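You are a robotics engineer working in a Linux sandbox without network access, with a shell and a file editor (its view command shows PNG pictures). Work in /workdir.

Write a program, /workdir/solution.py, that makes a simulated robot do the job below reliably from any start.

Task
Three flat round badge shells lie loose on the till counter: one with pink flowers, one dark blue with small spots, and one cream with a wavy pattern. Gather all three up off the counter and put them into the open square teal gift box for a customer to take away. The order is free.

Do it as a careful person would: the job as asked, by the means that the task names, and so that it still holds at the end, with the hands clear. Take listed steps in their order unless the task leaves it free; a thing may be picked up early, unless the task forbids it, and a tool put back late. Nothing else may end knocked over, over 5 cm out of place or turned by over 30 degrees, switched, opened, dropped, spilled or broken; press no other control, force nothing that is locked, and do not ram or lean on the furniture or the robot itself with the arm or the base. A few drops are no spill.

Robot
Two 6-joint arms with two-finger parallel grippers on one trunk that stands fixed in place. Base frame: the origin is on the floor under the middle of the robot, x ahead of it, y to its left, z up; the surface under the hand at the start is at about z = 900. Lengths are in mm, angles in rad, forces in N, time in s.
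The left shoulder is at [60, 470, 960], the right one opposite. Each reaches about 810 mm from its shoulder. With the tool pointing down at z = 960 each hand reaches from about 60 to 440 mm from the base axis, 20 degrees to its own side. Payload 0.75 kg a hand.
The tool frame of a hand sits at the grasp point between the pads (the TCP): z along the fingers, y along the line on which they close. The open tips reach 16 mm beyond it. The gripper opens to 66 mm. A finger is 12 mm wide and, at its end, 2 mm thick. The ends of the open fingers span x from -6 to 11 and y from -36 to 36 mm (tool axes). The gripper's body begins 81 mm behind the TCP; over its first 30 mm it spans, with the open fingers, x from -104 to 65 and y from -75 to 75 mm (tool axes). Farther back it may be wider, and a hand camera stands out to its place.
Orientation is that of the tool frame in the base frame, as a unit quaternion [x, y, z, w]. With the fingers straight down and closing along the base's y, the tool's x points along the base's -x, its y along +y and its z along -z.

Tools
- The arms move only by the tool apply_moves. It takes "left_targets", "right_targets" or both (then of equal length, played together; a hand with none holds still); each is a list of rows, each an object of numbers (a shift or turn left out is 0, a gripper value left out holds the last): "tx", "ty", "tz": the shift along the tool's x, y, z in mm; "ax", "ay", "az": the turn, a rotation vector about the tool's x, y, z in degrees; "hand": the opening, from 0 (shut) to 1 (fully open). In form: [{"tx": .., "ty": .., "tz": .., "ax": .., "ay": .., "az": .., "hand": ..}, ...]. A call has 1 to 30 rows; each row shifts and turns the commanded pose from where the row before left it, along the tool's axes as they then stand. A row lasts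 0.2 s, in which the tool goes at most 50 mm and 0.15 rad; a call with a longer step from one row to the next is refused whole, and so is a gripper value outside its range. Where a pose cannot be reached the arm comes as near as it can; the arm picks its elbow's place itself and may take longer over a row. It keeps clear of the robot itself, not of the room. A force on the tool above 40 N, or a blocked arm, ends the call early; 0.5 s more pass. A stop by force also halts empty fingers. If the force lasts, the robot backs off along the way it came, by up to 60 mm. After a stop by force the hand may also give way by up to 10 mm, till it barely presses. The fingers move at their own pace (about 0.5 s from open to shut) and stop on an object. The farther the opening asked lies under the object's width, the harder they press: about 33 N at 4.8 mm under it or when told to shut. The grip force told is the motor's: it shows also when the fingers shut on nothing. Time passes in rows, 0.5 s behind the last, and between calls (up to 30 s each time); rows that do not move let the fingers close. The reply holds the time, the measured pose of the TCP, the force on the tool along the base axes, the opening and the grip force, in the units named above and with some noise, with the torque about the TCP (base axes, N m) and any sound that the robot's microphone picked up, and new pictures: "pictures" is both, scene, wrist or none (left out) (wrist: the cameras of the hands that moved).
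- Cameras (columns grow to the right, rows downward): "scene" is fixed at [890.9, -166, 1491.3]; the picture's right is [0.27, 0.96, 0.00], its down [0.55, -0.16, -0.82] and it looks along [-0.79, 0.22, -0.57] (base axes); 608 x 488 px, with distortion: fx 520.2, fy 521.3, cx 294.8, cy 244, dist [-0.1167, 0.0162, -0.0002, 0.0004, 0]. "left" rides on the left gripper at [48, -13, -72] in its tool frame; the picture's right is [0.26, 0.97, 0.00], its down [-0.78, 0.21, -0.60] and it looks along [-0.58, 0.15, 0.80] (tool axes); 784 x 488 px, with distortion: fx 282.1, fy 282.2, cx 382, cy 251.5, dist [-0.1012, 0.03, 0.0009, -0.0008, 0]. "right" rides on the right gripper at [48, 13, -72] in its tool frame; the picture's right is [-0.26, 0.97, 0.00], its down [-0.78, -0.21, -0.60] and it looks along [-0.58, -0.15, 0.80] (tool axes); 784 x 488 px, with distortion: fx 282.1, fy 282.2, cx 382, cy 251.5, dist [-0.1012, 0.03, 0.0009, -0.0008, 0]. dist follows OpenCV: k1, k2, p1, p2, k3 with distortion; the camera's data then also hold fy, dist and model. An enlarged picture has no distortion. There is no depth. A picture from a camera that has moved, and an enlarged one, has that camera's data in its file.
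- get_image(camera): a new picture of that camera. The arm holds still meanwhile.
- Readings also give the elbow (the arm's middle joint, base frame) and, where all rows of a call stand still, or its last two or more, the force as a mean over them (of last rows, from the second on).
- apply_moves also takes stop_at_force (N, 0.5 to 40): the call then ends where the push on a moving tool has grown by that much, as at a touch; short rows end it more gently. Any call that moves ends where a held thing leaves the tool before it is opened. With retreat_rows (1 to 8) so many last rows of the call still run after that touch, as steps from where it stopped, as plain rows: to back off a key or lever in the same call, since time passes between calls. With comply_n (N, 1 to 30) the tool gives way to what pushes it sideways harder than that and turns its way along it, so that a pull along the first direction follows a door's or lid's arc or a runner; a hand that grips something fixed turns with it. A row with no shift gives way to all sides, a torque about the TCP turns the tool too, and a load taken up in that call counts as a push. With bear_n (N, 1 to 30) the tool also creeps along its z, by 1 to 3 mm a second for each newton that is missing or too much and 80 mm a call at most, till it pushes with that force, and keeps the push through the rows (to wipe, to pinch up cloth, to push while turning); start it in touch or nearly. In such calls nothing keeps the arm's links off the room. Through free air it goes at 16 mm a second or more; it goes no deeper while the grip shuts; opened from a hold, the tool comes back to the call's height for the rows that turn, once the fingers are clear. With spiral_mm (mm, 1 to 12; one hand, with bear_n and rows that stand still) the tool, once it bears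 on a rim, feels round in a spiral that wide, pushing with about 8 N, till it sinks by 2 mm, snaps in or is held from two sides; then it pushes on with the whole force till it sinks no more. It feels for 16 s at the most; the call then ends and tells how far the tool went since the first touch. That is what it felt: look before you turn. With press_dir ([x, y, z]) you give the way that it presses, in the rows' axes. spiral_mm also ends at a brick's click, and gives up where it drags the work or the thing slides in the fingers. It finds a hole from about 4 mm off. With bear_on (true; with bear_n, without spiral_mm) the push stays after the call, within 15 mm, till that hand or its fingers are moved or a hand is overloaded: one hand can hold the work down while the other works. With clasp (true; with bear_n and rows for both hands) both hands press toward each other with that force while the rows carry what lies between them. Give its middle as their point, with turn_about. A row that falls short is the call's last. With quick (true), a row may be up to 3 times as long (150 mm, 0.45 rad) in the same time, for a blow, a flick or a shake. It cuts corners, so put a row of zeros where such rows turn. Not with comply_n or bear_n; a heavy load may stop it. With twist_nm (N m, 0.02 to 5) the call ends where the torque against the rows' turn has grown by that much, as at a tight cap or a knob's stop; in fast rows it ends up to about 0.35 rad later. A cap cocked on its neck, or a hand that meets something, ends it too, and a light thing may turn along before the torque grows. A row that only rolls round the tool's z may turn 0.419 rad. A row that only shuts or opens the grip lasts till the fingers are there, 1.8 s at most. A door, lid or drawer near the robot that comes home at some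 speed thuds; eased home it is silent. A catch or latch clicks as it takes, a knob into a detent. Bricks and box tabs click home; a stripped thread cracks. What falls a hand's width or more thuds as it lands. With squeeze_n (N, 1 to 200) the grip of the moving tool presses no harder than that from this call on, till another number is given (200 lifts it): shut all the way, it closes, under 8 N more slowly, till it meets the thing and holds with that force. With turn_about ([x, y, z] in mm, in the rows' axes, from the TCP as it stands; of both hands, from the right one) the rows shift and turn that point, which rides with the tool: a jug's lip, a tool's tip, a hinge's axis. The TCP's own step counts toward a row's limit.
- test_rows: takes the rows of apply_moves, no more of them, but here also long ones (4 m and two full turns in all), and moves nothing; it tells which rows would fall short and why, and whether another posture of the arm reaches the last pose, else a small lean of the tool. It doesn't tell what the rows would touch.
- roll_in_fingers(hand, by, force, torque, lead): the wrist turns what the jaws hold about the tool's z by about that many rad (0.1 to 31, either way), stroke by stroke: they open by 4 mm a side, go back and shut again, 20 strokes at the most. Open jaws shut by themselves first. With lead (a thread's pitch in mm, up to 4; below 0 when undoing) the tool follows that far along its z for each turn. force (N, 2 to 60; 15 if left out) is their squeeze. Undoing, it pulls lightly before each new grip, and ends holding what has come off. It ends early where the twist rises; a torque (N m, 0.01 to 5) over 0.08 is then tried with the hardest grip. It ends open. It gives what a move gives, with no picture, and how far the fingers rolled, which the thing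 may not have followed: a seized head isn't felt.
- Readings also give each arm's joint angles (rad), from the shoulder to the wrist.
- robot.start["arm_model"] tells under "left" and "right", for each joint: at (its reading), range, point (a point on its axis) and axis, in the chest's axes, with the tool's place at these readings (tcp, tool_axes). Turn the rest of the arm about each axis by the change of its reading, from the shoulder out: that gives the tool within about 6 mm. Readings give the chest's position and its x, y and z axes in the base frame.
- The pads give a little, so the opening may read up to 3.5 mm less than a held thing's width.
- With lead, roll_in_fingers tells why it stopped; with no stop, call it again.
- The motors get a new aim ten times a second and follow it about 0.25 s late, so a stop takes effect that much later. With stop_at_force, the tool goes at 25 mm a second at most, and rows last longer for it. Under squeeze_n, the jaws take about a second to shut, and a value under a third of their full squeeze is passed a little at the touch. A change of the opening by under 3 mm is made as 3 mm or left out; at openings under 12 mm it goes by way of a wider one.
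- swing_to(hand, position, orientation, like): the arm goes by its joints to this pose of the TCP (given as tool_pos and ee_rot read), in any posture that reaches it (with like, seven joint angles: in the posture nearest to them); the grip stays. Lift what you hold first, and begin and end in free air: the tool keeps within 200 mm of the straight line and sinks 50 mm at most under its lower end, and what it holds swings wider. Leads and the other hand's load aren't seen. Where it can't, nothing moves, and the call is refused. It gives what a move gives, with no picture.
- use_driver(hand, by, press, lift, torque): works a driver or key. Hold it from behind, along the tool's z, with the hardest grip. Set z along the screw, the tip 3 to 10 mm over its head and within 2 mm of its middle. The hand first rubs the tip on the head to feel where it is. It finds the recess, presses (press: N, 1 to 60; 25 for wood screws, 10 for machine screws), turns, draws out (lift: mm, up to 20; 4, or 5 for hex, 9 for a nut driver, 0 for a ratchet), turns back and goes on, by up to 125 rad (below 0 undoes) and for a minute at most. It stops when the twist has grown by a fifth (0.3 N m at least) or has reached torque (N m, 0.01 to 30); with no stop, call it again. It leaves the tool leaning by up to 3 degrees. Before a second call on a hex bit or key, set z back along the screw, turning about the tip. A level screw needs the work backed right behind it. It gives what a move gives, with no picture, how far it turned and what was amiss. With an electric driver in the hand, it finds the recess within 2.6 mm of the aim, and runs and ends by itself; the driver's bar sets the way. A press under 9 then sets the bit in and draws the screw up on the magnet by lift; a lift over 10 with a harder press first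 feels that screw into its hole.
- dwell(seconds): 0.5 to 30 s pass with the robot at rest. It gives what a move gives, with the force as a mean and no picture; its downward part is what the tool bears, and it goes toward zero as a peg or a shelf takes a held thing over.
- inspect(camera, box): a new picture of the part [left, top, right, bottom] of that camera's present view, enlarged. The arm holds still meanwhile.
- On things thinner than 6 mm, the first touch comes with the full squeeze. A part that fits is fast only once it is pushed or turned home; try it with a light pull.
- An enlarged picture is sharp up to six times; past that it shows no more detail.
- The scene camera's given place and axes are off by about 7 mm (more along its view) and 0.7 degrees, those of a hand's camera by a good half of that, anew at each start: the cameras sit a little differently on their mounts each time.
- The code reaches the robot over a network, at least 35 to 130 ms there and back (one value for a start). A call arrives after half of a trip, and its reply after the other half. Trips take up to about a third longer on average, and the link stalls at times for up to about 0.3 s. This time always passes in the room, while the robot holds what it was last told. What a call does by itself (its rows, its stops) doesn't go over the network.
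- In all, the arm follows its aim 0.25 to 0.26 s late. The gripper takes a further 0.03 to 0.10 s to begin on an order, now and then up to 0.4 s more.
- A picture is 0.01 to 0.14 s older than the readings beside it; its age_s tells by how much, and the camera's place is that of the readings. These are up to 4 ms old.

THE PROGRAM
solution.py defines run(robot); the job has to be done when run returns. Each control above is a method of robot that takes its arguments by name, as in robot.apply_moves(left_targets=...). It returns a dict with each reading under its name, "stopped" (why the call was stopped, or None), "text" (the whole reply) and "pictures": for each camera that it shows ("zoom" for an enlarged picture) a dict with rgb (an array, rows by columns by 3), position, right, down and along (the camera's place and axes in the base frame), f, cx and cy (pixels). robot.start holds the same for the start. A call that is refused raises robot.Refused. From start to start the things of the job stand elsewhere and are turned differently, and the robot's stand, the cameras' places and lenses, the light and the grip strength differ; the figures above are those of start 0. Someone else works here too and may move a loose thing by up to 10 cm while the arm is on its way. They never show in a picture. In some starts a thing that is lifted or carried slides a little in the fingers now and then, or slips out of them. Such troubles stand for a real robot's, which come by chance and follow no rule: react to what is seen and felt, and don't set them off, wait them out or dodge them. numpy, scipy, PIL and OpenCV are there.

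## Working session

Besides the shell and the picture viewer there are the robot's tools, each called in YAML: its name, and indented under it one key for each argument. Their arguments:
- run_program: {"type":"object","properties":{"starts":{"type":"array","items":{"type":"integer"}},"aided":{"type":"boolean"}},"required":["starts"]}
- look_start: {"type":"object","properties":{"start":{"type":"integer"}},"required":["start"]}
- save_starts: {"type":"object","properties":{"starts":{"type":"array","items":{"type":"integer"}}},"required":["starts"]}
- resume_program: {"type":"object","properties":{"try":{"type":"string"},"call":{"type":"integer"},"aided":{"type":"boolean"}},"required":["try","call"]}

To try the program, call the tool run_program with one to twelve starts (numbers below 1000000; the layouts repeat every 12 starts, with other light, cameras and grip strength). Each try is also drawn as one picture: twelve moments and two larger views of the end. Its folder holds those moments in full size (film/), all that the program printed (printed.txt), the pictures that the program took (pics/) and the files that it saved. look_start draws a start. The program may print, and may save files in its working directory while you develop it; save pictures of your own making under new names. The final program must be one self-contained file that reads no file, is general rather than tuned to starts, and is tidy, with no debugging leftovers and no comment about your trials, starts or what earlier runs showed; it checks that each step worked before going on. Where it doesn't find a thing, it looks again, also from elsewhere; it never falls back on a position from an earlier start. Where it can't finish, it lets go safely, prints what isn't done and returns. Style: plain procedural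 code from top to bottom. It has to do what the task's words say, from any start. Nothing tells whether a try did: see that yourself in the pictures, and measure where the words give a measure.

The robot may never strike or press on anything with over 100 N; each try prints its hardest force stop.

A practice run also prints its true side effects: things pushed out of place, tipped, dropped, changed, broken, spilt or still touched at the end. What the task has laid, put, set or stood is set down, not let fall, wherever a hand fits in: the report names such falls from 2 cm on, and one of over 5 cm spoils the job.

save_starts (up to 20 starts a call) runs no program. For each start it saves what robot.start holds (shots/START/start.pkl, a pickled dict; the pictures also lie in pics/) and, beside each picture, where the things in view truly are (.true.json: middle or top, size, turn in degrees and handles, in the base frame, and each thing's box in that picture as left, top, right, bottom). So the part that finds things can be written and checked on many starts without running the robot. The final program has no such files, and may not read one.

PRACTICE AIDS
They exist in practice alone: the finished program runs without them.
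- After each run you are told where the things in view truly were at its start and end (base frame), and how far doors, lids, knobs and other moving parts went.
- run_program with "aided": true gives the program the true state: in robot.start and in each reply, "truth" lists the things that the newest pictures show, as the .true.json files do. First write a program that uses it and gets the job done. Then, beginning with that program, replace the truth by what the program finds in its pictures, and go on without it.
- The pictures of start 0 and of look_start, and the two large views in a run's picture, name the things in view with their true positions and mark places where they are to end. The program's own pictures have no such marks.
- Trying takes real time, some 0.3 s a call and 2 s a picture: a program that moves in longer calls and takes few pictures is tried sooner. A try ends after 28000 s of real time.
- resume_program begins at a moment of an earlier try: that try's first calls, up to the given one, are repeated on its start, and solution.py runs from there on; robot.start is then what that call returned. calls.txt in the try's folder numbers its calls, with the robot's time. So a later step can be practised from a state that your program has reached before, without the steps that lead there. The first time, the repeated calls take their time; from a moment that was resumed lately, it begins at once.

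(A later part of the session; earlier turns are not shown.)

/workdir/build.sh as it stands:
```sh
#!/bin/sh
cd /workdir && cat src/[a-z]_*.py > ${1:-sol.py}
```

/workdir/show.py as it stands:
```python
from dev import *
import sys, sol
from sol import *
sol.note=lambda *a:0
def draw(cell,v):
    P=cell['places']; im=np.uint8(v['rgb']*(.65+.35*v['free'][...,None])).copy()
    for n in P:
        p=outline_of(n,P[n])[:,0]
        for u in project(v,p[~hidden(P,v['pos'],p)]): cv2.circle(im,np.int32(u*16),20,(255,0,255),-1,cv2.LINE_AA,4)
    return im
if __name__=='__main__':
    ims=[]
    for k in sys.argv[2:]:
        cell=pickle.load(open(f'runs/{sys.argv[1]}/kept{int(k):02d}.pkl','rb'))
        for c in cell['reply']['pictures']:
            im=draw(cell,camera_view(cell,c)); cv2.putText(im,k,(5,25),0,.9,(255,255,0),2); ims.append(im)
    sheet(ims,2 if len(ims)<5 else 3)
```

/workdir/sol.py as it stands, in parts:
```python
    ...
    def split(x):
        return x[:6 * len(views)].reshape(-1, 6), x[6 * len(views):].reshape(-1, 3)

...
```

```bash
cd /workdir && grep -n -E "^(JOB|SPOT|LOWER|DOWN|LAID|STOPPED|NOT HELD|SURVEY|GRIP|grip|   box|   handover|BOX)" runs/013_start108/notes.txt | cut -c1-230
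```

```text
48:SURVEY True 37 {'printer': [552.27, 170.26, 6.29], 'box': [327.58, -94.15, 0.2], 'flowered': [288.74, 70.32, 905.0], 'dark blue': [392.61, 59.26, 905.0], 'cream': [473.27, 39.05, 905.0], 'bag': [382.29, -322.6, -0.0]} []
49:grip flowered right 7.77 [288.82  70.52 900.87  67.06  10.  ]
50:   box 11.29
51:grip dark blue right 86.24 [392.64  60.11 901.71  87.86  20.  ]
52:grip cream right 151.01 [475.81  39.66 902.87  13.43  35.  ]
53:grip flowered left 0.0 [288.74  70.32 900.   -60.22   0.  ]
54:   box 41.26
55:grip dark blue left 1.24 [392.63  59.21 900.44 -66.     5.  ]
56:   box 42.39
57:grip cream left 34.16 [473.2   38.58 901.29 -98.71  15.  ]
58:JOB flowered right [288.82  70.52 900.87  67.06  10.  ] True
86:GRIP 56.3
88:SPOT True [364.24 -88.99 904.95  11.55   5.  ]
93:LOWER [-11.64   0.33 129.61] 56.3 room 69.5
97:LOWER [-8.65  0.18 93.49] 56.3 room 50.17
101:LOWER [-5.05 -0.09 61.69] 56.3 room 37.47
105:LOWER [-1.86  0.3  25.19] 56.3 room 21.83
107:DOWN [0.14 0.25 1.29] [36.05 -0.    4.95]
111:LAID [361.68 -87.36 908.  ] [362.45 -87.78 908.  ]
112:grip dark blue right 90.02 [391.96  59.6  901.71  87.89  20.  ]
113:   box 99.9
114:grip cream right 36.11 [474.26  38.83 902.5   13.45  30.  ]
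115:   box 49.31
116:grip dark blue left 1.24 [391.95  58.7  900.44 -66.1    5.  ]
117:   box 22.76
118:   handover inf
119:grip cream left 23.74 [472.32  37.91 901.29 -98.81  15.  ]
120:JOB dark blue left [391.95  58.7  900.44 -66.1    5.  ] True
148:GRIP 56.0
150:SPOT True [321.89 -62.07 912.39 -78.72  10.  ]
155:LOWER [-44.87  -4.79 129.47] 56.0 room 60.87
159:LOWER [-27.53  -5.22  94.26] 56.0 room 30.71
163:LOWER [-16.37  -1.87  58.35] 56.0 room 20.91
167:LOWER [-5.14  0.54 24.45] 56.0 room 16.44
169:DOWN [ 1.14 -0.82 -2.15] [ 0.   32.79 12.39]
173:LAID [321.03 -62.86 915.  ] [319.54 -63.52 915.  ]
174:grip cream right 54.95 [474.79  39.28 902.5   13.44  30.  ]
175:   box 71.17
176:grip cream left 29.94 [472.85  38.36 901.29 -98.75  15.  ]
177:   box 56.83
178:   handover inf
179:JOB cream left [472.85  38.36 901.29 -98.75  15.  ] True
205:GRIP 56.0
207:SPOT True [ 331.06 -127.35  915.15  -78.71   25.  ]
212:LOWER [-59.56  -1.22 126.23] 55.4 room 74.87
216:LOWER [-43.27  -1.74  88.6 ] 55.4 room 50.17
220:LOWER [-27.46  -0.68  61.44] 55.4 room 38.28
224:LOWER [-12.12  -0.33  23.29] 55.4 room 16.78
226:DOWN [ 1.39 -0.2   1.87] [ -0.   -37.33  15.15]
230:LAID [ 331.43 -128.57  915.  ] [ 329.69 -129.12  915.  ]
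264:SURVEY True 67 {'printer': [553.2, 170.97, 6.29], 'box': [326.86, -85.55, 0.21], 'bag': [385.47, -324.31, -0.0]} [('flowered', [37.0, -0.0, 8.0]), ('dark blue', [-2.0, 31.0, 15.0]), ('cream', [-2.0, -39.0, 15.0])]
```

```bash
cd /workdir && sed -n 146,232p runs/013_start108/notes.txt | grep -v -E "^kept" | cut -c1-210
```

```text
align left [ 0.3  0.4 -0.2 -0.   0.  -0.6] [0.91 0.94] | box 0.83 [210  15] [ 0.1 -0.1  0. ]; prin 0.76 [71  3] [ 0.9 -0.2  0.2]; dark 0.96 [43 74] [0.1 0.6 0. ]; crea 0.96 [90 42] [-0.  -0.1 -0. ];
MISS -3 [-0.03  0.19 -1.37] roll 0.06 room 17.9
GRIP 56.0
  at left [ 390.   67. 1005.  -66.    5.] off [ 1.6  0.  -0.4  0.2 -0. ] lag [-0. 45. 14. -1. -5.  4.] [0 1 1 0 0 1] F [ 1. -1. -8.] t 83.5
SPOT True [321.89 -62.07 912.39 -78.72  10.  ]
route 7 top 1036.29 room 22.12 True
  at left [ 308.  -23. 1036.  -79.   10.] off [-1.4  0.8  2.8  0.1  0. ] lag [ 1.  2. 20. -1. -2.  2.] [1 0 1 0 0 1] F [-6. 13. -4.] t 85.8
align left [ 0.5  3.6  2.7 -1.5  0.3  0.2] [0.9  0.92] | box 0.90 [221 123] [-0.9  0.2  0.2]; prin 0.73 [72 13] [-3.7  0.9 -0.8]; crea 0.96 [90 90] [-1.  -0.3  0. ];
LOWER [-44.87  -4.79 129.47] 56.0 room 60.87
  at left [ 311.  -34. 1004.  -79.   10.] off [ 0.3 -0.9  3.7 -0.1  0.5] lag [ 3.  6. 11. -3.  9.  7.] [1 0 1 0 1 1] F [-9. 21. -6.] t 87.7
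align left [-0.7 -1.2 -0.8  0.1 -0.3  0.1] [0.89 0.86] | box 0.87 [206 139] [0.7 0.3 0. ]; prin 0.75 [72  0] [-1.9 -0.1 -0.1]; crea 0.95 [90 90] [0.4 0.3 0. ];
LOWER [-27.53  -5.22  94.26] 56.0 room 30.71
  at left [317. -46. 972. -79.  10.] off [-0.2 -0.  -1.4  0.1 -0. ] lag [-4.  4.  8.  6.  1. -5.] [0 0 0 1 1 0] F [-1.  1.  4.] t 89.5
align left [-0.1 -0.3 -0.6 -0.1 -0.2  0. ] [0.88 0.8 ] | box 0.86 [194 138] [-0.3  0.5  0.2]; prin 0.76 [72  0] [ 0.1  0.6 -0. ]; crea 0.95 [90 54] [-0.4  0.6 -0. ];
LOWER [-16.37  -1.87  58.35] 56.0 room 20.91
  at left [321. -57. 937. -79.  10.] off [ 0.4  0.8 -0.5 -0.3 -0. ] lag [-2.  2. 13.  1. -0.  4.] [0 0 0 1 1 0] F [-1.  1.  5.] t 91.6
align left [ 1.1 -1.3 -0.8 -0.1 -0.6 -0.3] [0.86 0.85] | box 0.85 [170 100] [ 2.   0.5 -0.1]; prin 0.72 [72  0] [1.3 0.3 0. ]; crea 0.93 [90  9] [ 1.5  0.5 -0. ];
LOWER [-5.14  0.54 24.45] 56.0 room 16.44
  at left [322. -62. 910. -79.  10.] off [-0.6 -1.3 -0.1  0.1  0.1] lag [ 2.  7.  4. -5.  3.  5.] [1 0 0 0 1 1] F [ 4. -6.  9.] t 93.6
DOWN [ 1.14 -0.82 -2.15] [ 0.   32.79 12.39]
  at left [ 312.  -33. 1004.  -79.   10.] off [ 1.8 -0.5 -1.6  0.2 -0.4] lag [ -2.  56. -12.   2.   7.  -2.] [0 1 0 0 0 0] F [ 15. -29.   8.] t 97.5
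discs [321.03 -62.86 915.  ] [[-1.5, -0.7, 0.0], [39.8, -19.8, 0.0]]
LAID [321.03 -62.86 915.  ] [319.54 -63.52 915.  ]
grip cream right 54.95 [474.79  39.28 902.5   13.44  30.  ]
   box 71.17
grip cream left 29.94 [472.85  38.36 901.29 -98.75  15.  ]
   box 56.83
   handover inf
JOB cream left [472.85  38.36 901.29 -98.75  15.  ] True
route 10 top 1005.36 room 23.53 True
  at left [ 462.   79. 1005.  -99.   15.] off [ 0.6  0.3 -2.9  0.2 -0.3] lag [-1. 14.  1.  3.  3. -3.] [0 0 1 1 0 0] F [-20.  16.  -9.] t 101.4
discs [472.93  38.84 905.  ] [[-1.3, -4.8, 0.0]]
align left [-1.9 -2.5  0.8  1.4 -0.5 -0. ] [0.87 0.78] | box 0.87 [236  86] [-3.   0.8 -0.3]; prin 0.66 [64 21] [-1.7  2.4 -0.3]; crea 0.75 [90 81] [-1.8  1.3  0. ];
  at left [472.  54. 951. -99.  15.] off [ 0.3 -0.4  0.4  0.3 -0. ] lag [ 2. -2. 20.  6. -8. -3.] [1 0 0 1 1 0] F [ 3. -2.  7.] t 103.9
discs [471.16  40.16 905.  ] [[0.8, -0.9, 0.0]]
align left [ 0.4 -1.5 -4.8 -0.7  0.7  0.1] [0.85 0.85] | box 0.86 [236  69] [ 0.1  0.9 -0. ]; prin 0.58 [54 12] [-0.8  0.7 -0.8]; crea 0.92 [77 83] [-0.6  1.2  0. ];
MISS 50 [ 1.14 -1.02 -4.46] roll -0.26 room 11.91
  at left [472.  48. 927. -99.  15.] off [ 0.8  0.4 -1.3 -0.2  0.1] lag [ 5.  8.  5. -8.  2.  2.] [1 0 0 0 1 0] F [-5.  5.  3.] t 105.7
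discs [470.6   41.31 905.  ] [[0.2, 0.5, 0.0]]
align left [ 0.1  0.9  0.4  0.3  0.3 -0.1] [0.87 0.88] | box 0.86 [221  69] [-0.3  0.7  0.1]; prin 0.63 [51 11] [-0.8  0.7  0.9]; crea 0.96 [61 80] [-0.2  0.7  0. ];
MISS 26 [-0.29  0.82 -0.88] roll -0.64 room 11.01
  at left [471.  45. 914. -99.  15.] off [ 0.4  0.5 -5.1 -0.  -0.6] lag [ 4. 55. -2. -1.  7. -0.] [1 1 0 0 1 0] F [ 27. -23.   2.] t 107.3
discs [470.38  42.02 905.  ] [[-0.1, 1.8, 0.0]]
align left [-1.4  1.7  0.9 -0.4 -0.6  0.3] [0.85 0.93] | box 0.85 [213  65] [-0.7  0.5  0. ]; prin 0.57 [54  9] [-0.7  0.9 -1.1]; crea 0.91 [40 71] [-1.2  0.6  0. ];
MISS 13 [ 0.11  0.55 -4.15] roll 0.33 room 11.75
  at left [469.  42. 898. -99.  15.] off [-0.9 -0.1  2.   0.1  0.2] lag [ 4. -3. 10.  2.  1. -1.] [1 0 0 1 1 0] F [-21.  20.   2.] t 108.8
discs [469.19  42.61 905.  ] [[1.0, -1.0, 0.0]]
align left [ 0.9  0.6 -0.5  0.5  1.  -0.4] [0.88 0.85] | box 0.84 [211  56] [-0.5  0.2 -0. ]; prin 0.73 [53  6] [ 0.5 -0.1  1.3]; crea 0.82 [34 64] [-0.   0.8  0. ];
MISS -3 [-0.71 -1.45 -1.51] roll -1.03 room 10.37
GRIP 56.0
  at left [ 463.   79. 1004.  -99.   15.] off [-0.9 -0.3  3.9  0.3  0.3] lag [-2. 44. 15.  2. -7.  1.] [0 1 1 1 0 1] F [ 11. -10.  -1.] t 113.5
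SPOT True [ 331.06 -127.35  915.15  -78.71   25.  ]
route 14 top 1045.0 room 30.25 True
  at left [ 320.  -70. 1040.  -79.   25.] off [-0.9  0.8 -3.8  0.1 -0.2] lag [ 5. -1. 23. -6. -6.  5.] [1 0 0 0 1 1] F [-2.  6.  2.] t 117.3
align left [-0.7  0.4  5.  -0.2 -0.5  0.4] [0.86 0.96] | box 0.82 [212  78] [0.1 0.2 0.2]; prin 0.72 [72  0] [0.1 0.1 0.1];
LOWER [-59.56  -1.22 126.23] 55.4 room 74.87
  at left [ 323.  -85. 1007.  -79.   25.] off [-1.8  0.  -3.8 -0.  -0.3] lag [ 4.  6. 12. -3.  1.  0.] [1 0 0 1 1 0] F [-2.  4.  3.] t 119.2
align left [ 0.2  0.   0.4 -0.1  0.3  0.2] [0.86 0.98] | box 0.83 [198  56] [0.1 0.  0. ]; prin 0.76 [72  0] [ 0.2  0.1 -0.2];
LOWER [-43.27  -1.74  88.6 ] 55.4 room 50.17
  at left [ 326. -100.  975.  -79.   25.] off [-0.6 -0.6  1.4 -0.2  0.3] lag [ 2.  1. 17. -1. -4.  4.] [1 0 1 0 1 0] F [-1.  4.  4.] t 120.8
align left [-2.1 -3.4 -0.8  0.2 -1.2 -0.1] [0.88 0.96] | box 0.84 [190  50] [ 0.1  0.1 -0.1]; prin 0.82 [72  0] [ 0.   0.1 -0. ];
LOWER [-27.46  -0.68  61.44] 55.4 room 38.28
  at left [ 329. -116.  940.  -79.   25.] off [-0.4  0.4 -1.7  0.2 -0.2] lag [ 0.  1. 23.  5. -6.  1.] [1 0 1 0 1 1] F [0. 1. 5.] t 122.8
align left [-1.3 -9.9 -1.5  0.2 -1.2 -0.4] [0.87 0.97] | box 0.85 [177  36] [-0.1  0.4 -0.1]; prin 0.81 [72  0] [ 0.1  0.4 -0.1];
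LOWER [-12.12  -0.33  23.29] 55.4 room 16.78
  at left [ 331. -127.  913.  -79.   25.] off [ 0.1 -1.4  3.9  0.2  0.6] lag [ -0.  -5.  24.  -1. -12.  -0.] [1 0 1 1 1 0] F [-12.  24.  -0.] t 124.5
DOWN [ 1.39 -0.2   1.87] [ -0.   -37.33  15.15]
  at left [ 323.  -85. 1005.  -79.   25.] off [0.2 0.5 3.  0.2 0.3] lag [-2. 45. 12.  1. -8.  1.] [0 1 0 1 0 0] F [ 14. -28.   4.] t 129.1
discs [ 331.43 -128.57  915.  ] [[-1.7, -0.6, 0.0], [23.6, 59.4, 0.0]]
LAID [ 331.43 -128.57  915.  ] [ 329.69 -129.12  915.  ]
route 22 top 1180.0 room 48.19 True
  at left [ 150.  320. 1180.  -52.    6.] off [-4.   8.1  8.9  0.1  2.5] lag [10. 11. 15. -5. -4.  8.] [0 1 1 0 0 1] F [ 0. -3. -6.] t 134.4
```

```bash
cd /workdir && grep -n -E "^(JOB|SPOT|DOWN|LAID|STOPPED|NOT HELD|SURVEY|GRIP|kept|disc )" runs/013_start104/notes.txt | sed -n '/STOPPED/,$p' | cut -c1-200 | head -70; cat dev.py | head -40
```

```text
206:STOPPED stopped in row 13 (right hand): the held thing left the tool; the commanded pose is now the measured one
207:NOT HELD 0.0 25.7
210:kept 29
213:kept 30
216:kept 31
217:disc scene [ 286.33 -158.06  905.  ] -0.56 -0.42 -0.72 0.11 0.0 0.02 110.0 0.01
218:disc scene [ 286.4  -157.41  905.  ] -0.56 -0.42 -0.72 0.11 0.0 0.01 110.0 0.0
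219:disc left [ 361.98 -129.24  905.  ] 0.44 -0.23 -0.41 0.0 0.05 0.19 177.0 0.02
220:disc left [ 296.09 -160.19  905.  ] -0.52 -0.46 -0.8 0.12 0.0 0.03 111.0 0.01
221:disc left [656.69  -1.92 905.  ] 0.17 -0.18 -0.31 0.0 0.0 0.0 12.0 0.0
222:disc left [ 359.64 -132.91  905.  ] 0.45 -0.23 -0.41 0.0 0.05 0.19 167.0 0.12
223:disc left [ 299.85 -163.16  905.  ] -0.52 -0.47 -0.81 0.12 0.0 0.01 112.0 0.04
224:disc left [655.33  -1.7  905.  ] 0.16 -0.18 -0.31 0.0 0.0 0.0 13.0 0.0
225:disc right [ 299.62 -163.62  905.  ] -0.48 -0.45 -0.81 0.13 0.0 0.03 108.0 0.01
226:disc right [ 364.73 -132.17  905.  ] 0.44 -0.22 -0.44 0.0 0.01 0.2 145.0 0.02
227:disc right [356.87 -75.18 905.  ] 0.12 -0.16 -0.24 0.09 0.01 0.0 152.0 0.02
228:disc right [655.75  -4.93 905.  ] 0.13 -0.18 -0.33 0.0 0.0 0.0 11.0 0.0
229:disc right [ 363.34 -136.09  905.  ] 0.45 -0.22 -0.44 0.0 0.01 0.2 140.0 0.1
230:disc right [ 299.69 -163.22  905.  ] -0.47 -0.45 -0.81 0.13 0.0 0.03 106.0 0.01
231:disc right [349.97 -74.11 905.  ] 0.11 -0.16 -0.24 0.09 0.03 0.01 142.0 0.01
232:disc right [654.55  -5.14 905.  ] 0.13 -0.18 -0.33 0.0 0.0 0.0 12.0 0.0
237:SURVEY True 88 {'printer': [558.92, 170.1, 6.29], 'box': [332.29, -141.76, 0.45], 'bag': [385.14, -322.7, 3.14], 'face-down': [656.88, -1.64, 905.0]} [('flowered', [38.0, 0.0, 8.0]), ('dark blue',
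244:kept 32
247:kept 33
250:kept 34
251:disc scene [ 293.33 -159.22  905.  ] -0.55 -0.43 -0.72 0.11 0.0 0.01 109.0 0.01
252:disc scene [ 293.37 -158.48  905.  ] -0.55 -0.43 -0.72 0.11 0.0 0.01 108.0 0.0
253:disc right [ 364.1  -124.37  905.  ] 0.45 -0.2 -0.43 0.0 0.08 0.2 171.0 0.02
254:disc right [357.08 -66.95 905.  ] 0.14 -0.16 -0.24 0.08 0.03 0.03 190.0 0.05
255:disc right [660.25   2.64 905.  ] 0.13 -0.17 -0.31 0.0 0.0 0.0 12.0 0.0
256:disc right [ 362.31 -128.06  905.  ] 0.46 -0.2 -0.43 0.0 0.05 0.19 161.0 0.12
257:disc right [658.88   2.42 905.  ] 0.13 -0.17 -0.31 0.0 0.0 0.0 13.0 0.0
258:disc right [351.95 -63.36 905.  ] 0.12 -0.16 -0.24 0.08 0.04 0.04 177.0 0.06
263:SURVEY True 92 {'printer': [550.6, 171.82, 6.3], 'box': [325.52, -142.65, 0.46], 'bag': [380.85, -322.32, 3.14], 'face-down': [649.05, -0.95, 905.0]} [('flowered', [38.0, 0.0, 8.0]), ('dark blue',
270:kept 35
273:kept 36
276:kept 37
277:disc scene [ 286.51 -160.29  905.  ] -0.56 -0.42 -0.72 0.11 0.0 0.01 107.0 0.01
278:disc scene [ 286.6  -159.78  905.  ] -0.55 -0.42 -0.72 0.11 0.0 0.01 105.0 0.0
279:disc left [657.72  -1.31 905.  ] 0.17 -0.2 -0.34 0.0 0.0 0.0 13.0 0.0
280:disc right [ 364.75 -125.29  905.  ] 0.45 -0.27 -0.46 0.0 0.01 0.22 148.0 0.01
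281:disc right [ 298.92 -156.13  905.  ] -0.41 -0.46 -0.83 0.11 0.0 0.0 132.0 0.0
282:disc right [351.86 -64.34 905.  ] 0.16 -0.17 -0.26 0.08 0.03 0.0 131.0 0.01
283:disc right [ 363.87 -128.66  905.  ] 0.45 -0.27 -0.47 0.0 0.01 0.21 144.0 0.08
284:disc right [352.25 -63.9  905.  ] 0.15 -0.17 -0.26 0.08 0.03 0.0 134.0 0.01
289:SURVEY True 93 {'printer': [551.55, 170.4, 6.3], 'box': [327.26, -143.43, 0.46], 'bag': [381.63, -323.7, 3.14]} [('flowered', [38.0, 0.0, 8.0]), ('dark blue', [-34.0, 0.0, 8.0])]
294:kept 38
297:kept 39
300:kept 40
301:disc scene [ 288.5  -161.24  905.  ] -0.55 -0.43 -0.72 0.11 0.0 0.02 109.0 0.01
302:disc scene [ 288.59 -160.44  905.  ] -0.55 -0.42 -0.72 0.11 0.0 0.02 109.0 0.01
303:disc left [ 360.46 -128.64  905.  ] 0.44 -0.23 -0.41 0.0 0.06 0.19 178.0 0.02
304:disc left [ 295.49 -160.28  905.  ] -0.51 -0.47 -0.81 0.12 0.0 0.03 109.0 0.01
305:disc left [646.67  -0.25 905.  ] 0.17 -0.19 -0.31 0.0 0.0 0.0 14.0 0.0
306:disc left [ 358.46 -132.58  905.  ] 0.45 -0.23 -0.41 0.0 0.05 0.2 170.0 0.13
307:disc left [645.75   0.13 905.  ] 0.17 -0.19 -0.31 0.0 0.0 0.0 14.0 0.0
308:disc right [ 299.78 -162.91  905.  ] -0.48 -0.45 -0.81 0.13 0.0 0.03 104.0 0.01
309:disc right [ 366.24 -131.21  905.  ] 0.42 -0.27 -0.46 0.0 0.0 0.21 155.0 0.01
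310:disc right [359.   -74.95 905.  ] 0.14 -0.16 -0.24 0.06 0.01 0.0 159.0 0.0
311:disc right [663.08  -3.02 905.  ] 0.13 -0.18 -0.33 0.0 0.0 0.0 10.0 0.0
312:disc right [ 364.98 -133.86  905.  ] 0.43 -0.27 -0.46 0.0 0.01 0.2 151.0 0.07
313:disc right [ 299.6  -162.37  905.  ] -0.48 -0.45 -0.81 0.12 0.0 0.03 105.0 0.01
314:disc right [351.32 -72.65 905.  ] 0.12 -0.16 -0.24 0.07 0.04 0.0 150.0 0.0
315:disc right [646.92  -5.97 905.  ] 0.03 -0.18 -0.31 0.0 0.0 0.0 23.0 0.0
322:SURVEY True 88 {'printer': [554.84, 171.48, 6.29], 'box': [328.87, -140.5, 0.46], 'bag': [383.02, -320.66, 3.14], 'face-down': [650.54, 0.64, 905.0]} [('flowered', [38.0, 0.0, 8.0]), ('dark blue',
329:kept 41
332:kept 42
335:kept 43
336:disc scene [ 289.97 -158.2   905.  ] -0.56 -0.42 -0.72 0.11 0.0 0.01 107.0 0.01
337:disc scene [ 290.45 -156.75  905.  ] -0.55 -0.42 -0.72 0.1 0.0 0.01 105.0 0.01
import numpy as np, pickle, json, cv2
from PIL import Image
np.set_printoptions(precision=2,suppress=True,linewidth=200)
def start(i): return pickle.load(open(f'/workdir/shots/{i}/start.pkl','rb'))
def truth(i):
    T={}
    for c in ('scene','left','right'):
        for t in json.load(open(f'/workdir/shots/{i}/pics/000_{c}.true.json'))['things']:
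            T[(t['name'],tuple(t['centre']))]=t
    return list(T.values())
def named(T,n): return [t for t in T if t['name']==n]
def sheet(ims,cols,name='t'):
    h=max(i.shape[0] for i in ims); w=max(i.shape[1] for i in ims)
    rows=-(-len(ims)//cols); out=np.zeros((rows*h,cols*w,3),np.uint8)
    for k,i in enumerate(ims):
        if i.ndim==2: i=np.dstack([i]*3)
        out[k//cols*h:k//cols*h+i.shape[0],k%cols*w:k%cols*w+i.shape[1]]=np.clip(i,0,255)
    Image.fromarray(out).save(f'/workdir/v/{name}.png')
from scipy.optimize import least_squares
from scipy.spatial.transform import Rotation as Rot
from lib import proj
def moved(p,x):
    R=Rot.from_rotvec(x[3:6]).as_matrix(); q=dict(p)
    q['position']=p['position']+x[:3]
    for k in('right','down','along'): q[k]=R@p[k]
    return q
def corners(t):
    s=np.array(t['size'])/2; c=np.array([[a,b,d] for a in(-1,1) for b in(-1,1) for d in(-1,1)])*s
    P=Rot.from_euler('z',t['yaw'],degrees=True).apply(c)+t['centre']
    P[:,2]=np.where(c[:,2]<0,*t['foot_top_z']); return P
def bbox(p,P):
    uv=proj(p,P); return np.r_[uv.min(0),uv.max(0)]
def badges(i):
    for j in range(i%12,40,12):
        B=named(json.load(open(f'/workdir/shots/{j}/pics/000_scene.true.json'))['things'],'badge blank')
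        if len(B)==3: return np.array([t['centre'] for t in B])
def true_scene(i):
    a=np.linspace(0,6.283,100)
    p=start(i)['pictures']['scene']; T=json.load(open(f'/workdir/shots/{i}/pics/000_scene.true.json'))['things']
    U=[t for t in T if t['name'] in('open gift box','order card')]; B=named(T,'badge blank')
```

```bash
cd /workdir && ./build.sh && python show.py 013_start104 29 30 31 37
```

```text
(no output)
```

View /workdir/v/t.png

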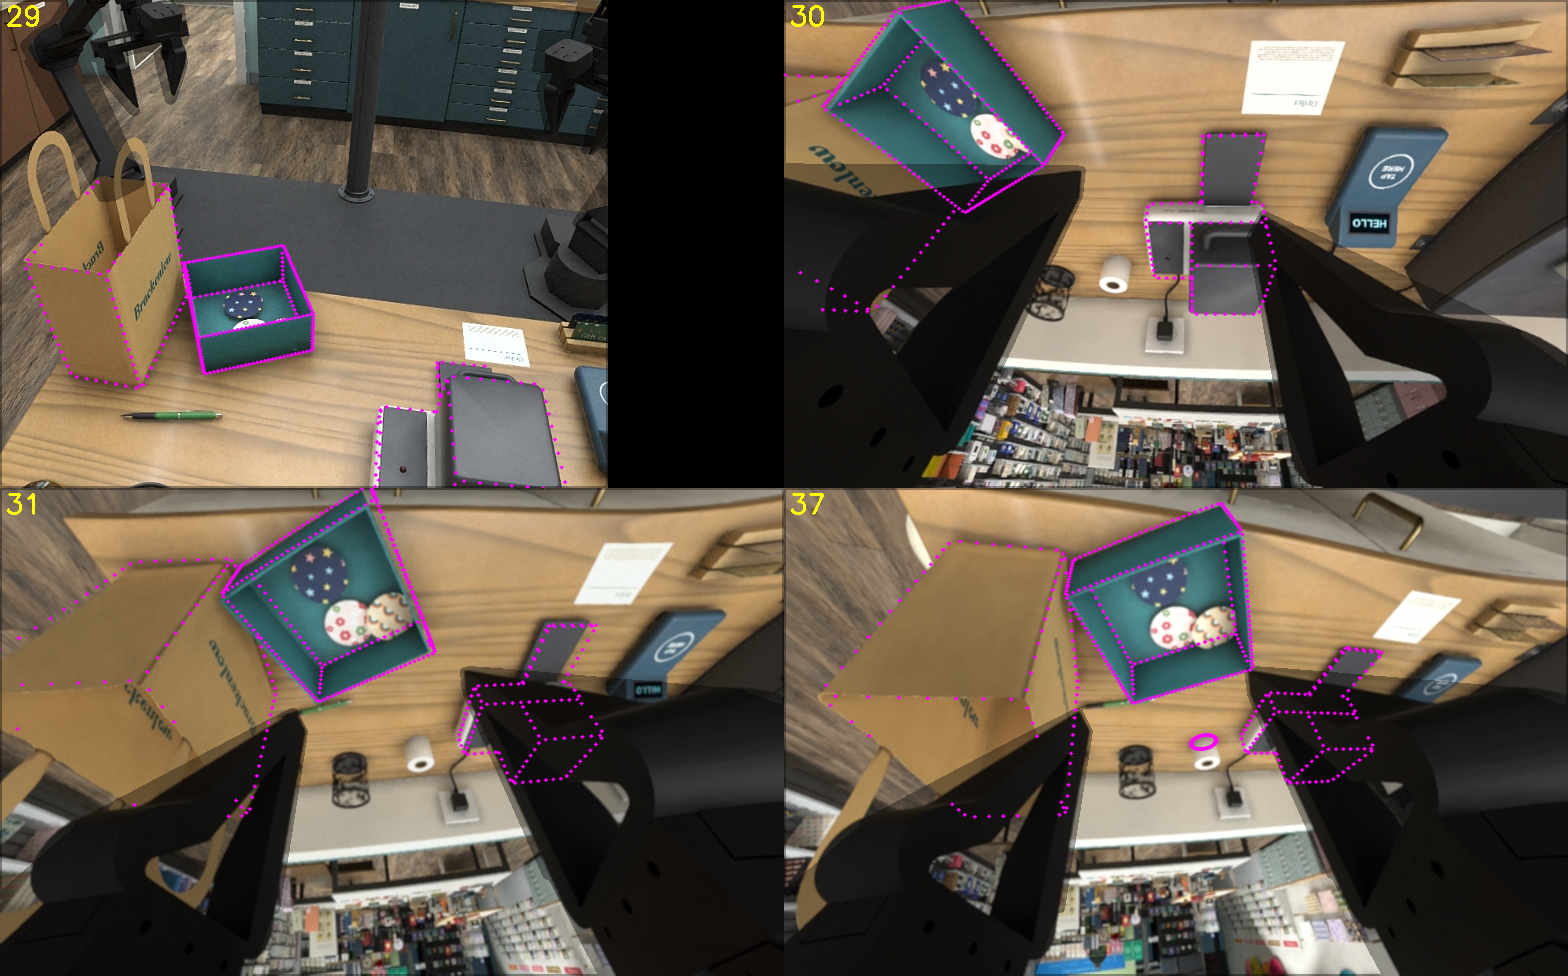

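```bash
cd /workdir && cat > t36.py <<'E'
import glob,re,numpy as np,collections
np.set_printoptions(precision=2,suppress=True,linewidth=200)
rows=[]
for f in sorted(glob.glob('runs/01[1-9]_*/notes.txt')):
    for l in open(f):
        if l.startswith('disc '):
            n=[float(x) for x in re.findall(r'-?\d+\.?\d*(?:e-?\d+)?',l)]
            if len(n)==11: rows.append((f.split('/')[1],l.split()[1],n))
def kind(n):
    x,y,z,bright,red,yellow,light,dark,pink,detail,core=n; detail/=1000
    if core>.6: return None
    if detail<.04: return "face-down" if bright > -0.5 and -0.6 < red < -0.12 and -0.6 < yellow < -0.17 else None
    if bright > -0.15 and red < -0.03 and light < 0.05 and dark < 0.16: return "flowered" if pink > 0.06 else "cream"
    if bright < 0 and yellow < -0.45 and red > -0.7 and 0.04 < light < 0.2 and dark < 0.05: return "dark blue"
G=collections.defaultdict(list)
for r in rows:
    k=kind(r[2])
    if k=='face-down' and r[2][0]>620: k='roll'
    G[k].append(r)
print('x y z bright red yellow light dark pink detail core')
for k,v in G.items():
    A=np.array([r[2] for r in v]); print(k,len(v)); print('  ',A.min(0)); print('  ',A.max(0))
seen=set()
for r in G[None]:
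    key=(r[0],round(r[2][0]/40),round(r[2][1]/40))
    if key in seen: continue
    seen.add(key); print(r[0],r[1],np.array(r[2]))
E
python t36.py | head -90
```

```text
x y z bright red yellow light dark pink detail core
cream 217
   [ 278.28 -217.21  905.      0.11   -0.33   -0.48    0.      0.      0.     40.      0.  ]
   [ 541.63   89.03  905.      0.49   -0.14   -0.16    0.      0.07    0.03 1000.      0.21]
dark blue 213
   [ 248.78 -226.1   905.     -0.59   -0.58   -0.91    0.05    0.      0.     64.      0.  ]
   [ 456.54  358.11  905.     -0.28   -0.26   -0.52    0.17    0.      0.04 1000.      0.14]
flowered 202
   [ 249.76 -214.39  905.      0.15   -0.33   -0.51    0.      0.      0.08   73.      0.  ]
   [ 408.29  220.21  905.      0.55   -0.1    -0.25    0.      0.14    0.25 1000.      0.24]
None 193
   [ 206.31 -355.98  905.     -1.28   -0.97   -0.81    0.      0.      0.     11.      0.  ]
   [ 669.09  382.47  905.      0.4     0.13    0.14    0.45    0.36    0.37 1000.      1.  ]
roll 106
   [629.59 -60.19 905.     0.03  -0.21  -0.34   0.     0.     0.     7.     0.  ]
   [672.92  72.36 905.     0.24  -0.14  -0.27   0.     0.     0.    27.     0.  ]
face-down 18
   [343.79 -50.25 905.    -0.38  -0.3   -0.5    0.     0.     0.    11.     0.  ]
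   [604.32 251.96 905.     0.4   -0.19  -0.29   0.24   0.     0.    35.     0.  ]
011_start18 scene [519.96  76.05 905.    -0.38  -0.28  -0.43   0.24   0.01   0.   148.     0.  ]
011_start18 scene [526.7  137.28 905.    -0.8   -0.18  -0.33   0.26   0.     0.    39.     0.  ]
011_start18 scene [207.44 306.37 905.    -0.43  -0.19  -0.27   0.09   0.12   0.   120.     0.  ]
011_start18 left [624.43 160.55 905.    -1.    -0.24  -0.4    0.24   0.     0.    97.     0.  ]
011_start18 scene [ 253.23 -355.98  905.      0.03    0.02    0.05    0.      0.      0.     32.      0.  ]
011_start18 left [ 360.86  -10.42  905.      0.4    -0.06   -0.42    0.      0.19    0.37 1000.      0.  ]
011_start18 right [272.49 371.91 905.    -0.51   0.03   0.06   0.14   0.02   0.   106.     0.  ]
011_start25 left [596.55 217.92 905.    -1.03  -0.26  -0.42   0.17   0.     0.    85.     0.  ]
011_start25 right [ 358.3  -120.01  905.     -0.56   -0.4    -0.76    0.27    0.      0.1   253.      0.01]
011_start25 right [304.67 -88.7  905.    -0.57  -0.89  -0.48   0.08   0.     0.    96.     0.08]
011_start34 scene [460.45 172.09 905.     0.13  -0.03  -0.06   0.     0.     0.    31.     0.  ]
011_start34 scene [ 304.06 -192.22  905.     -0.24    0.02    0.02    0.      0.04    0.     47.      0.  ]
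011_start34 scene [ 280.21 -192.97  905.     -0.69   -0.04   -0.05    0.45    0.36    0.    208.      0.81]
011_start34 left [616.22 228.36 905.    -0.91  -0.22  -0.38   0.12   0.     0.    57.     0.  ]
011_start34 left [241.41 236.8  905.    -0.22  -0.2   -0.32   0.     0.05   0.   152.     0.08]
011_start34 left [388.01 -81.07 905.     0.17  -0.2   -0.47   0.27   0.26   0.16 214.     0.33]
012_start23 scene [641.12 -87.03 905.     0.17  -0.2   -0.34   0.     0.27   0.   217.     1.  ]
012_start23 scene [389.21 362.85 905.    -0.16  -0.33  -0.43   0.12   0.     0.    95.     0.29]
012_start23 scene [256.11 353.03 905.    -0.97  -0.22   0.06   0.11   0.     0.18 132.     0.05]
012_start23 left [ 663.15 -320.36  905.     -0.42   -0.11   -0.28    0.27    0.02    0.     99.      0.2 ]
012_start23 left [ 659.05 -324.29  905.     -0.44   -0.11   -0.28    0.25    0.01    0.    111.      0.1 ]
012_start23 right [276.09 348.47 905.    -0.56   0.13   0.1    0.25   0.04   0.   162.     0.11]
012_start23 right [642.79 -47.46 905.     0.04  -0.11  -0.31   0.     0.     0.    20.     0.  ]
012_start23 right [ 325.38 -170.22  905.     -0.37   -0.37   -0.74    0.24    0.      0.    121.      0.03]
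012_start27 right [646.45  78.34 905.    -0.5   -0.29  -0.49   0.     0.     0.    18.     0.  ]
012_start27 right [646.22 152.85 905.    -0.97  -0.24  -0.41   0.     0.     0.    28.     0.  ]
013_start100 scene [644.45 -22.97 905.     0.3   -0.23  -0.33   0.     0.32   0.   291.     1.  ]
013_start100 left [594.61 204.39 905.    -1.05  -0.25  -0.43   0.27   0.     0.   116.     0.  ]
013_start100 right [ 635.24 -152.33  905.     -0.76   -0.24   -0.43    0.      0.      0.     86.      0.02]
013_start100 scene [ 312.09 -164.33  905.     -0.52   -0.34   -0.61    0.38    0.      0.    184.      0.13]
013_start101 scene [ 640.32    6.73  905.      0.32   -0.23   -0.28    0.      0.29    0.   1000.      0.  ]
013_start101 scene [ 268.33 -229.2   905.     -1.06   -0.87   -0.33    0.      0.      0.     43.      0.  ]
013_start101 scene [ 261.22 -111.75  905.     -0.89   -0.96   -0.33    0.      0.      0.     40.      0.  ]
013_start101 right [446.28   9.01 905.    -0.02   0.    -0.     0.     0.     0.    35.     0.  ]
013_start101 right [ 358.21 -116.57  905.      0.31   -0.2    -0.44    0.      0.2     0.21  233.      0.  ]
013_start102 scene [629.37 -21.57 905.     0.16  -0.18  -0.32   0.     0.26   0.   225.     1.  ]
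013_start102 scene [ 663.27 -189.9   905.     -0.48    0.04   -0.01    0.21    0.1     0.    250.      0.63]
013_start102 left [626.76 162.17 905.    -1.02  -0.23  -0.41   0.1    0.     0.    72.     0.  ]
013_start102 left [622.99 216.33 905.    -1.01  -0.25  -0.42   0.19   0.     0.    83.     0.  ]
013_start102 scene [ 657.51 -213.61  905.     -0.37    0.09    0.05    0.17    0.14    0.    275.      0.28]
013_start103 scene [548.73 288.94 905.    -0.87  -0.2   -0.41   0.04   0.     0.    30.     0.  ]
013_start103 scene [441.57 109.9  905.    -0.11   0.01  -0.01   0.     0.01   0.    35.     0.  ]
013_start103 scene [268.99 360.79 905.    -0.41   0.03   0.03   0.22   0.01   0.   132.     0.01]
013_start103 left [561.79 195.98 905.    -1.09  -0.23  -0.4    0.24   0.     0.   101.     0.  ]
013_start103 left [ 666.76 -145.01  905.     -0.81   -0.19   -0.36    0.      0.      0.    101.      0.13]
013_start103 left [ 659.48 -144.43  905.     -0.83   -0.19   -0.35    0.01    0.      0.     99.      0.02]
013_start103 right [286.86 -76.45 905.    -0.52  -0.83  -0.44   0.     0.     0.    50.     0.  ]
013_start104 scene [295.   370.24 905.    -0.62   0.04   0.14   0.3    0.05   0.   246.     0.76]
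013_start104 left [584.   184.83 905.    -0.98  -0.25  -0.42   0.27   0.     0.   103.     0.  ]
013_start104 right [ 664.74 -179.35  905.     -0.76   -0.23   -0.41    0.      0.      0.     65.      0.  ]
013_start104 right [356.87 -75.18 905.     0.12  -0.16  -0.24   0.09   0.01   0.   152.     0.02]
013_start105 scene [ 656.82 -290.3   905.     -0.46   -0.17   -0.31    0.13    0.06    0.    176.      0.04]
013_start105 scene [302.35 344.35 905.     0.04  -0.01  -0.01   0.     0.     0.    37.     0.  ]
013_start105 left [599.25 198.06 905.    -1.    -0.24  -0.44   0.19   0.     0.    84.     0.  ]
013_start105 right [ 664.13 -148.47  905.     -0.79   -0.23   -0.41    0.      0.      0.     71.      0.  ]
013_start105 right [432.09 -14.63 905.    -0.68  -0.97  -0.49   0.     0.     0.    27.     0.  ]
013_start105 right [ 380.25 -231.01  905.     -0.2     0.03    0.03    0.      0.      0.     24.      0.  ]
013_start105 scene [301.85 337.46 905.     0.04  -0.01  -0.01   0.     0.     0.    37.     0.  ]
013_start105 scene [288.03  15.17 905.    -0.01   0.01   0.     0.     0.     0.    11.     0.  ]
013_start105 right [323.98 -67.26 905.     0.08  -0.32  -0.46   0.31   0.36   0.   225.     0.18]
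013_start105 right [ 661.44 -121.09  905.     -0.82   -0.21   -0.41    0.      0.      0.     79.      0.  ]
013_start106 scene [ 258.36 -223.74  905.     -1.2    -0.2    -0.25    0.2     0.      0.    152.      0.  ]
013_start106 left [646.71 266.61 905.    -0.96  -0.26  -0.43   0.2    0.     0.    83.     0.  ]
013_start106 left [603.66 232.54 905.    -0.91  -0.23  -0.38   0.09   0.     0.    57.     0.  ]
013_start107 scene [641.69 -42.45 905.     0.21  -0.21  -0.26   0.     0.27   0.   262.     1.  ]
013_start107 scene [264.02 343.88 905.    -0.68  -0.     0.13   0.38   0.07   0.   213.     0.43]
013_start107 scene [489.95 349.6  905.    -0.99  -0.35  -0.31   0.23   0.     0.   104.     0.  ]
013_start107 scene [393.65 378.87 905.    -0.25  -0.39  -0.38   0.17   0.     0.   123.     0.5 ]
013_start107 scene [482.47 331.77 905.    -1.06  -0.35  -0.31   0.15   0.     0.   126.     0.02]
013_start107 scene [ 206.56 -246.91  905.     -1.03   -0.95   -0.29    0.05    0.      0.07   54.      0.  ]
013_start107 left [569.56 138.05 905.    -1.    -0.26  -0.45   0.3    0.     0.    89.     0.  ]
```

```bash
cd /workdir && cat >> t36.py <<'E'
print("FACE-DOWN")
for r in G['face-down']: print(r[0],r[1],np.array(r[2]))
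print("bright rejects")
for r in G[None]:
    n=r[2]
    if n[3]>-0.15 and n[4]<-0.03 and n[9]>=40 and n[0]<600: print(r[0],r[1],np.array(n))
print('far positives')
for k in('cream','dark blue','flowered'):
    for r in G[k]:
        if r[2][0]>500 or abs(r[2][1])>260: print(k,r[0],r[1],np.array(r[2]))
E
python t36.py | sed -n '/FACE-DOWN/,$p'
```

```text
FACE-DOWN
011_start34 left [566.45 140.29 905.     0.12  -0.2   -0.33   0.24   0.     0.    35.     0.  ]
013_start100 right [604.32 -12.06 905.     0.16  -0.19  -0.33   0.     0.     0.    15.     0.  ]
013_start100 right [603.86 -11.76 905.     0.16  -0.19  -0.33   0.     0.     0.    15.     0.  ]
013_start106 left [563.7  143.74 905.     0.12  -0.19  -0.31   0.23   0.     0.    33.     0.  ]
013_start106 right [422.7  251.96 905.    -0.38  -0.3   -0.5    0.     0.     0.    16.     0.  ]
013_start106 scene [388.97 169.34 905.     0.4   -0.21  -0.3    0.     0.     0.    11.     0.  ]
013_start106 scene [389.34 169.3  905.     0.4   -0.21  -0.3    0.     0.     0.    11.     0.  ]
013_start106 left [384.59 163.35 905.     0.19  -0.28  -0.4    0.     0.     0.    12.     0.  ]
013_start106 left [384.3  163.31 905.     0.2   -0.28  -0.4    0.     0.     0.    12.     0.  ]
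013_start106 right [386.64 170.37 905.     0.12  -0.28  -0.42   0.02   0.     0.    13.     0.  ]
013_start106 right [386.49 170.   905.     0.12  -0.28  -0.42   0.02   0.     0.    13.     0.  ]
013_start106 scene [343.79 -46.65 905.     0.25  -0.24  -0.29   0.     0.     0.    11.     0.  ]
013_start106 scene [344.43 -46.78 905.     0.25  -0.24  -0.29   0.     0.     0.    12.     0.  ]
013_start106 left [353.68 -41.66 905.     0.28  -0.28  -0.4    0.     0.     0.    15.     0.  ]
013_start106 left [353.71 -42.33 905.     0.27  -0.28  -0.4    0.     0.     0.    15.     0.  ]
013_start106 right [349.52 -50.06 905.     0.26  -0.3   -0.44   0.     0.     0.    17.     0.  ]
013_start106 right [349.32 -50.25 905.     0.26  -0.3   -0.44   0.     0.     0.    18.     0.  ]
013_start111 left [565.61  61.55 905.     0.14  -0.21  -0.34   0.1    0.     0.    35.     0.  ]
bright rejects
011_start18 left [ 360.86  -10.42  905.      0.4    -0.06   -0.42    0.      0.19    0.37 1000.      0.  ]
011_start34 left [388.01 -81.07 905.     0.17  -0.2   -0.47   0.27   0.26   0.16 214.     0.33]
011_start34 right [387.24 -85.   905.     0.36  -0.23  -0.47   0.     0.19   0.18 236.     0.01]
011_start34 right [387.45 -85.35 905.     0.36  -0.23  -0.47   0.     0.18   0.19 235.     0.01]
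013_start101 right [ 358.21 -116.57  905.      0.31   -0.2    -0.44    0.      0.2     0.21  233.      0.  ]
013_start104 right [356.87 -75.18 905.     0.12  -0.16  -0.24   0.09   0.01   0.   152.     0.02]
013_start104 right [349.97 -74.11 905.     0.11  -0.16  -0.24   0.09   0.03   0.01 142.     0.01]
013_start104 right [357.08 -66.95 905.     0.14  -0.16  -0.24   0.08   0.03   0.03 190.     0.05]
013_start104 right [351.95 -63.36 905.     0.12  -0.16  -0.24   0.08   0.04   0.04 177.     0.06]
013_start104 right [351.86 -64.34 905.     0.16  -0.17  -0.26   0.08   0.03   0.   131.     0.01]
013_start104 right [352.25 -63.9  905.     0.15  -0.17  -0.26   0.08   0.03   0.   134.     0.01]
013_start104 right [359.   -74.95 905.     0.14  -0.16  -0.24   0.06   0.01   0.   159.     0.  ]
013_start104 right [351.32 -72.65 905.     0.12  -0.16  -0.24   0.07   0.04   0.   150.     0.  ]
013_start104 right [355.69 -61.13 905.     0.1   -0.16  -0.24   0.11   0.03   0.04 190.     0.1 ]
013_start104 right [348.01 -64.29 905.     0.16  -0.17  -0.24   0.06   0.06   0.06 174.     0.02]
013_start104 right [350.75 -64.82 905.     0.16  -0.17  -0.26   0.07   0.03   0.   131.     0.01]
013_start104 right [351.14 -64.68 905.     0.16  -0.17  -0.26   0.07   0.03   0.   131.     0.01]
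013_start105 right [323.98 -67.26 905.     0.08  -0.32  -0.46   0.31   0.36   0.   225.     0.18]
013_start105 right [320.09 -66.45 905.    -0.1   -0.33  -0.48   0.37   0.28   0.   225.     0.63]
013_start108 scene [ 299.25 -114.98  905.     -0.02   -0.34   -0.27    0.3     0.      0.    135.      0.29]
013_start108 left [360.15 -75.15 905.     0.39  -0.24  -0.42   0.     0.17   0.11 175.     0.02]
013_start108 left [360.51 -75.15 905.     0.39  -0.24  -0.42   0.     0.16   0.12 170.     0.03]
013_start111 scene [511.28  81.35 905.    -0.11  -0.08  -0.15   0.09   0.09   0.   217.     0.  ]
far positives
cream 011_start34 scene [516.44  87.99 905.     0.38  -0.29  -0.36   0.     0.     0.    96.     0.  ]
cream 011_start34 scene [516.39  87.99 905.     0.38  -0.29  -0.36   0.     0.     0.    96.     0.  ]
cream 011_start34 left [535.18  78.73 905.     0.44  -0.23  -0.35   0.     0.     0.    81.     0.  ]
cream 011_start34 left [534.97  78.76 905.     0.44  -0.23  -0.35   0.     0.     0.    80.     0.  ]
cream 011_start34 right [512.74  87.35 905.     0.38  -0.24  -0.43   0.     0.     0.    71.     0.  ]
cream 011_start34 right [513.01  86.52 905.     0.38  -0.24  -0.43   0.     0.     0.    72.     0.  ]
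cream 011_start34 scene [521.29  81.65 905.     0.36  -0.29  -0.36   0.     0.     0.    92.     0.  ]
cream 011_start34 scene [521.19  81.69 905.     0.36  -0.29  -0.36   0.     0.     0.    92.     0.  ]
cream 011_start34 left [511.42  79.81 905.     0.44  -0.24  -0.35   0.     0.     0.    83.     0.  ]
cream 011_start34 left [511.43  79.71 905.     0.44  -0.24  -0.35   0.     0.     0.    83.     0.  ]
cream 011_start34 right [521.18  82.97 905.     0.43  -0.26  -0.4    0.     0.     0.    89.     0.  ]
cream 011_start34 right [521.45  82.25 905.     0.43  -0.26  -0.4    0.     0.     0.    88.     0.  ]
cream 011_start34 scene [517.07  83.07 905.     0.34  -0.29  -0.36   0.     0.     0.    94.     0.  ]
cream 011_start34 scene [516.95  83.12 905.     0.34  -0.29  -0.36   0.     0.     0.    93.     0.  ]
cream 011_start34 left [515.83  88.93 905.     0.44  -0.23  -0.35   0.     0.     0.    84.     0.  ]
cream 011_start34 left [515.64  89.03 905.     0.44  -0.23  -0.35   0.     0.     0.    85.     0.  ]
cream 011_start34 right [525.82  76.48 905.     0.42  -0.26  -0.39   0.     0.     0.    94.     0.  ]
cream 011_start34 right [525.93  76.08 905.     0.42  -0.26  -0.39   0.     0.     0.    93.     0.  ]
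cream 012_start27 scene [531.4  -15.16 905.     0.44  -0.26  -0.35   0.     0.05   0.   183.     0.18]
cream 012_start27 scene [531.77 -17.5  905.     0.44  -0.26  -0.35   0.     0.04   0.   177.     0.16]
cream 012_start27 left [516.37   1.34 905.     0.45  -0.28  -0.44   0.     0.02   0.   181.     0.21]
cream 012_start27 left [516.32   1.3  905.     0.45  -0.28  -0.44   0.     0.02   0.   182.     0.21]
cream 012_start27 right [537.69 -27.19 905.     0.45  -0.23  -0.33   0.     0.     0.    97.     0.03]
cream 012_start27 right [537.61 -27.23 905.     0.45  -0.23  -0.33   0.     0.     0.    97.     0.03]
cream 013_start102 left [541.63  58.4  905.     0.11  -0.19  -0.32   0.     0.     0.    40.     0.  ]
cream 013_start106 scene [511.79  86.06 905.     0.39  -0.19  -0.23   0.     0.     0.   124.     0.09]
cream 013_start106 scene [511.76  85.91 905.     0.39  -0.19  -0.23   0.     0.     0.   123.     0.08]
cream 013_start106 left [532.34  81.58 905.     0.46  -0.26  -0.29   0.     0.     0.   121.     0.1 ]
cream 013_start106 left [532.12  81.63 905.     0.46  -0.26  -0.29   0.     0.     0.   122.     0.1 ]
cream 013_start106 scene [521.    85.44 905.     0.39  -0.19  -0.24   0.     0.     0.   121.     0.08]
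cream 013_start106 scene [520.94  85.39 905.     0.39  -0.19  -0.24   0.     0.     0.   120.     0.07]
cream 013_start106 left [515.6   78.46 905.     0.39  -0.28  -0.4    0.     0.     0.    95.     0.01]
cream 013_start106 left [515.44  78.52 905.     0.39  -0.28  -0.4    0.     0.     0.    96.     0.  ]
cream 013_start111 scene [516.82 -16.69 905.     0.38  -0.24  -0.37   0.     0.03   0.   133.     0.04]
cream 013_start111 scene [516.71 -16.93 905.     0.38  -0.24  -0.37   0.     0.03   0.   131.     0.04]
cream 013_start111 left [526.4    5.18 905.     0.36  -0.23  -0.36   0.     0.     0.    75.     0.  ]
cream 013_start111 left [526.4    5.22 905.     0.36  -0.23  -0.36   0.     0.     0.    75.     0.  ]
cream 013_start111 right [533.54 -24.4  905.     0.32  -0.27  -0.36   0.     0.     0.    62.     0.  ]
cream 013_start111 right [533.37 -24.42 905.     0.32  -0.27  -0.36   0.     0.     0.    62.     0.  ]
cream 013_start111 scene [527.72 -13.05 905.     0.39  -0.24  -0.36   0.     0.     0.   125.     0.05]
cream 013_start111 scene [527.56 -13.17 905.     0.38  -0.24  -0.36   0.     0.     0.   124.     0.04]
cream 013_start111 left [527.54 -13.35 905.     0.37  -0.25  -0.35   0.     0.     0.    76.     0.  ]
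cream 013_start111 left [527.36 -13.42 905.     0.37  -0.25  -0.35   0.     0.     0.    76.     0.  ]
cream 013_start111 right [529.82 -13.96 905.     0.33  -0.23  -0.35   0.     0.     0.    63.     0.  ]
cream 013_start111 right [529.77 -13.97 905.     0.33  -0.23  -0.35   0.     0.     0.    63.     0.  ]
dark blue 011_start18 right [368.28 358.11 905.    -0.28  -0.58  -0.64   0.05   0.     0.01  70.     0.  ]
```

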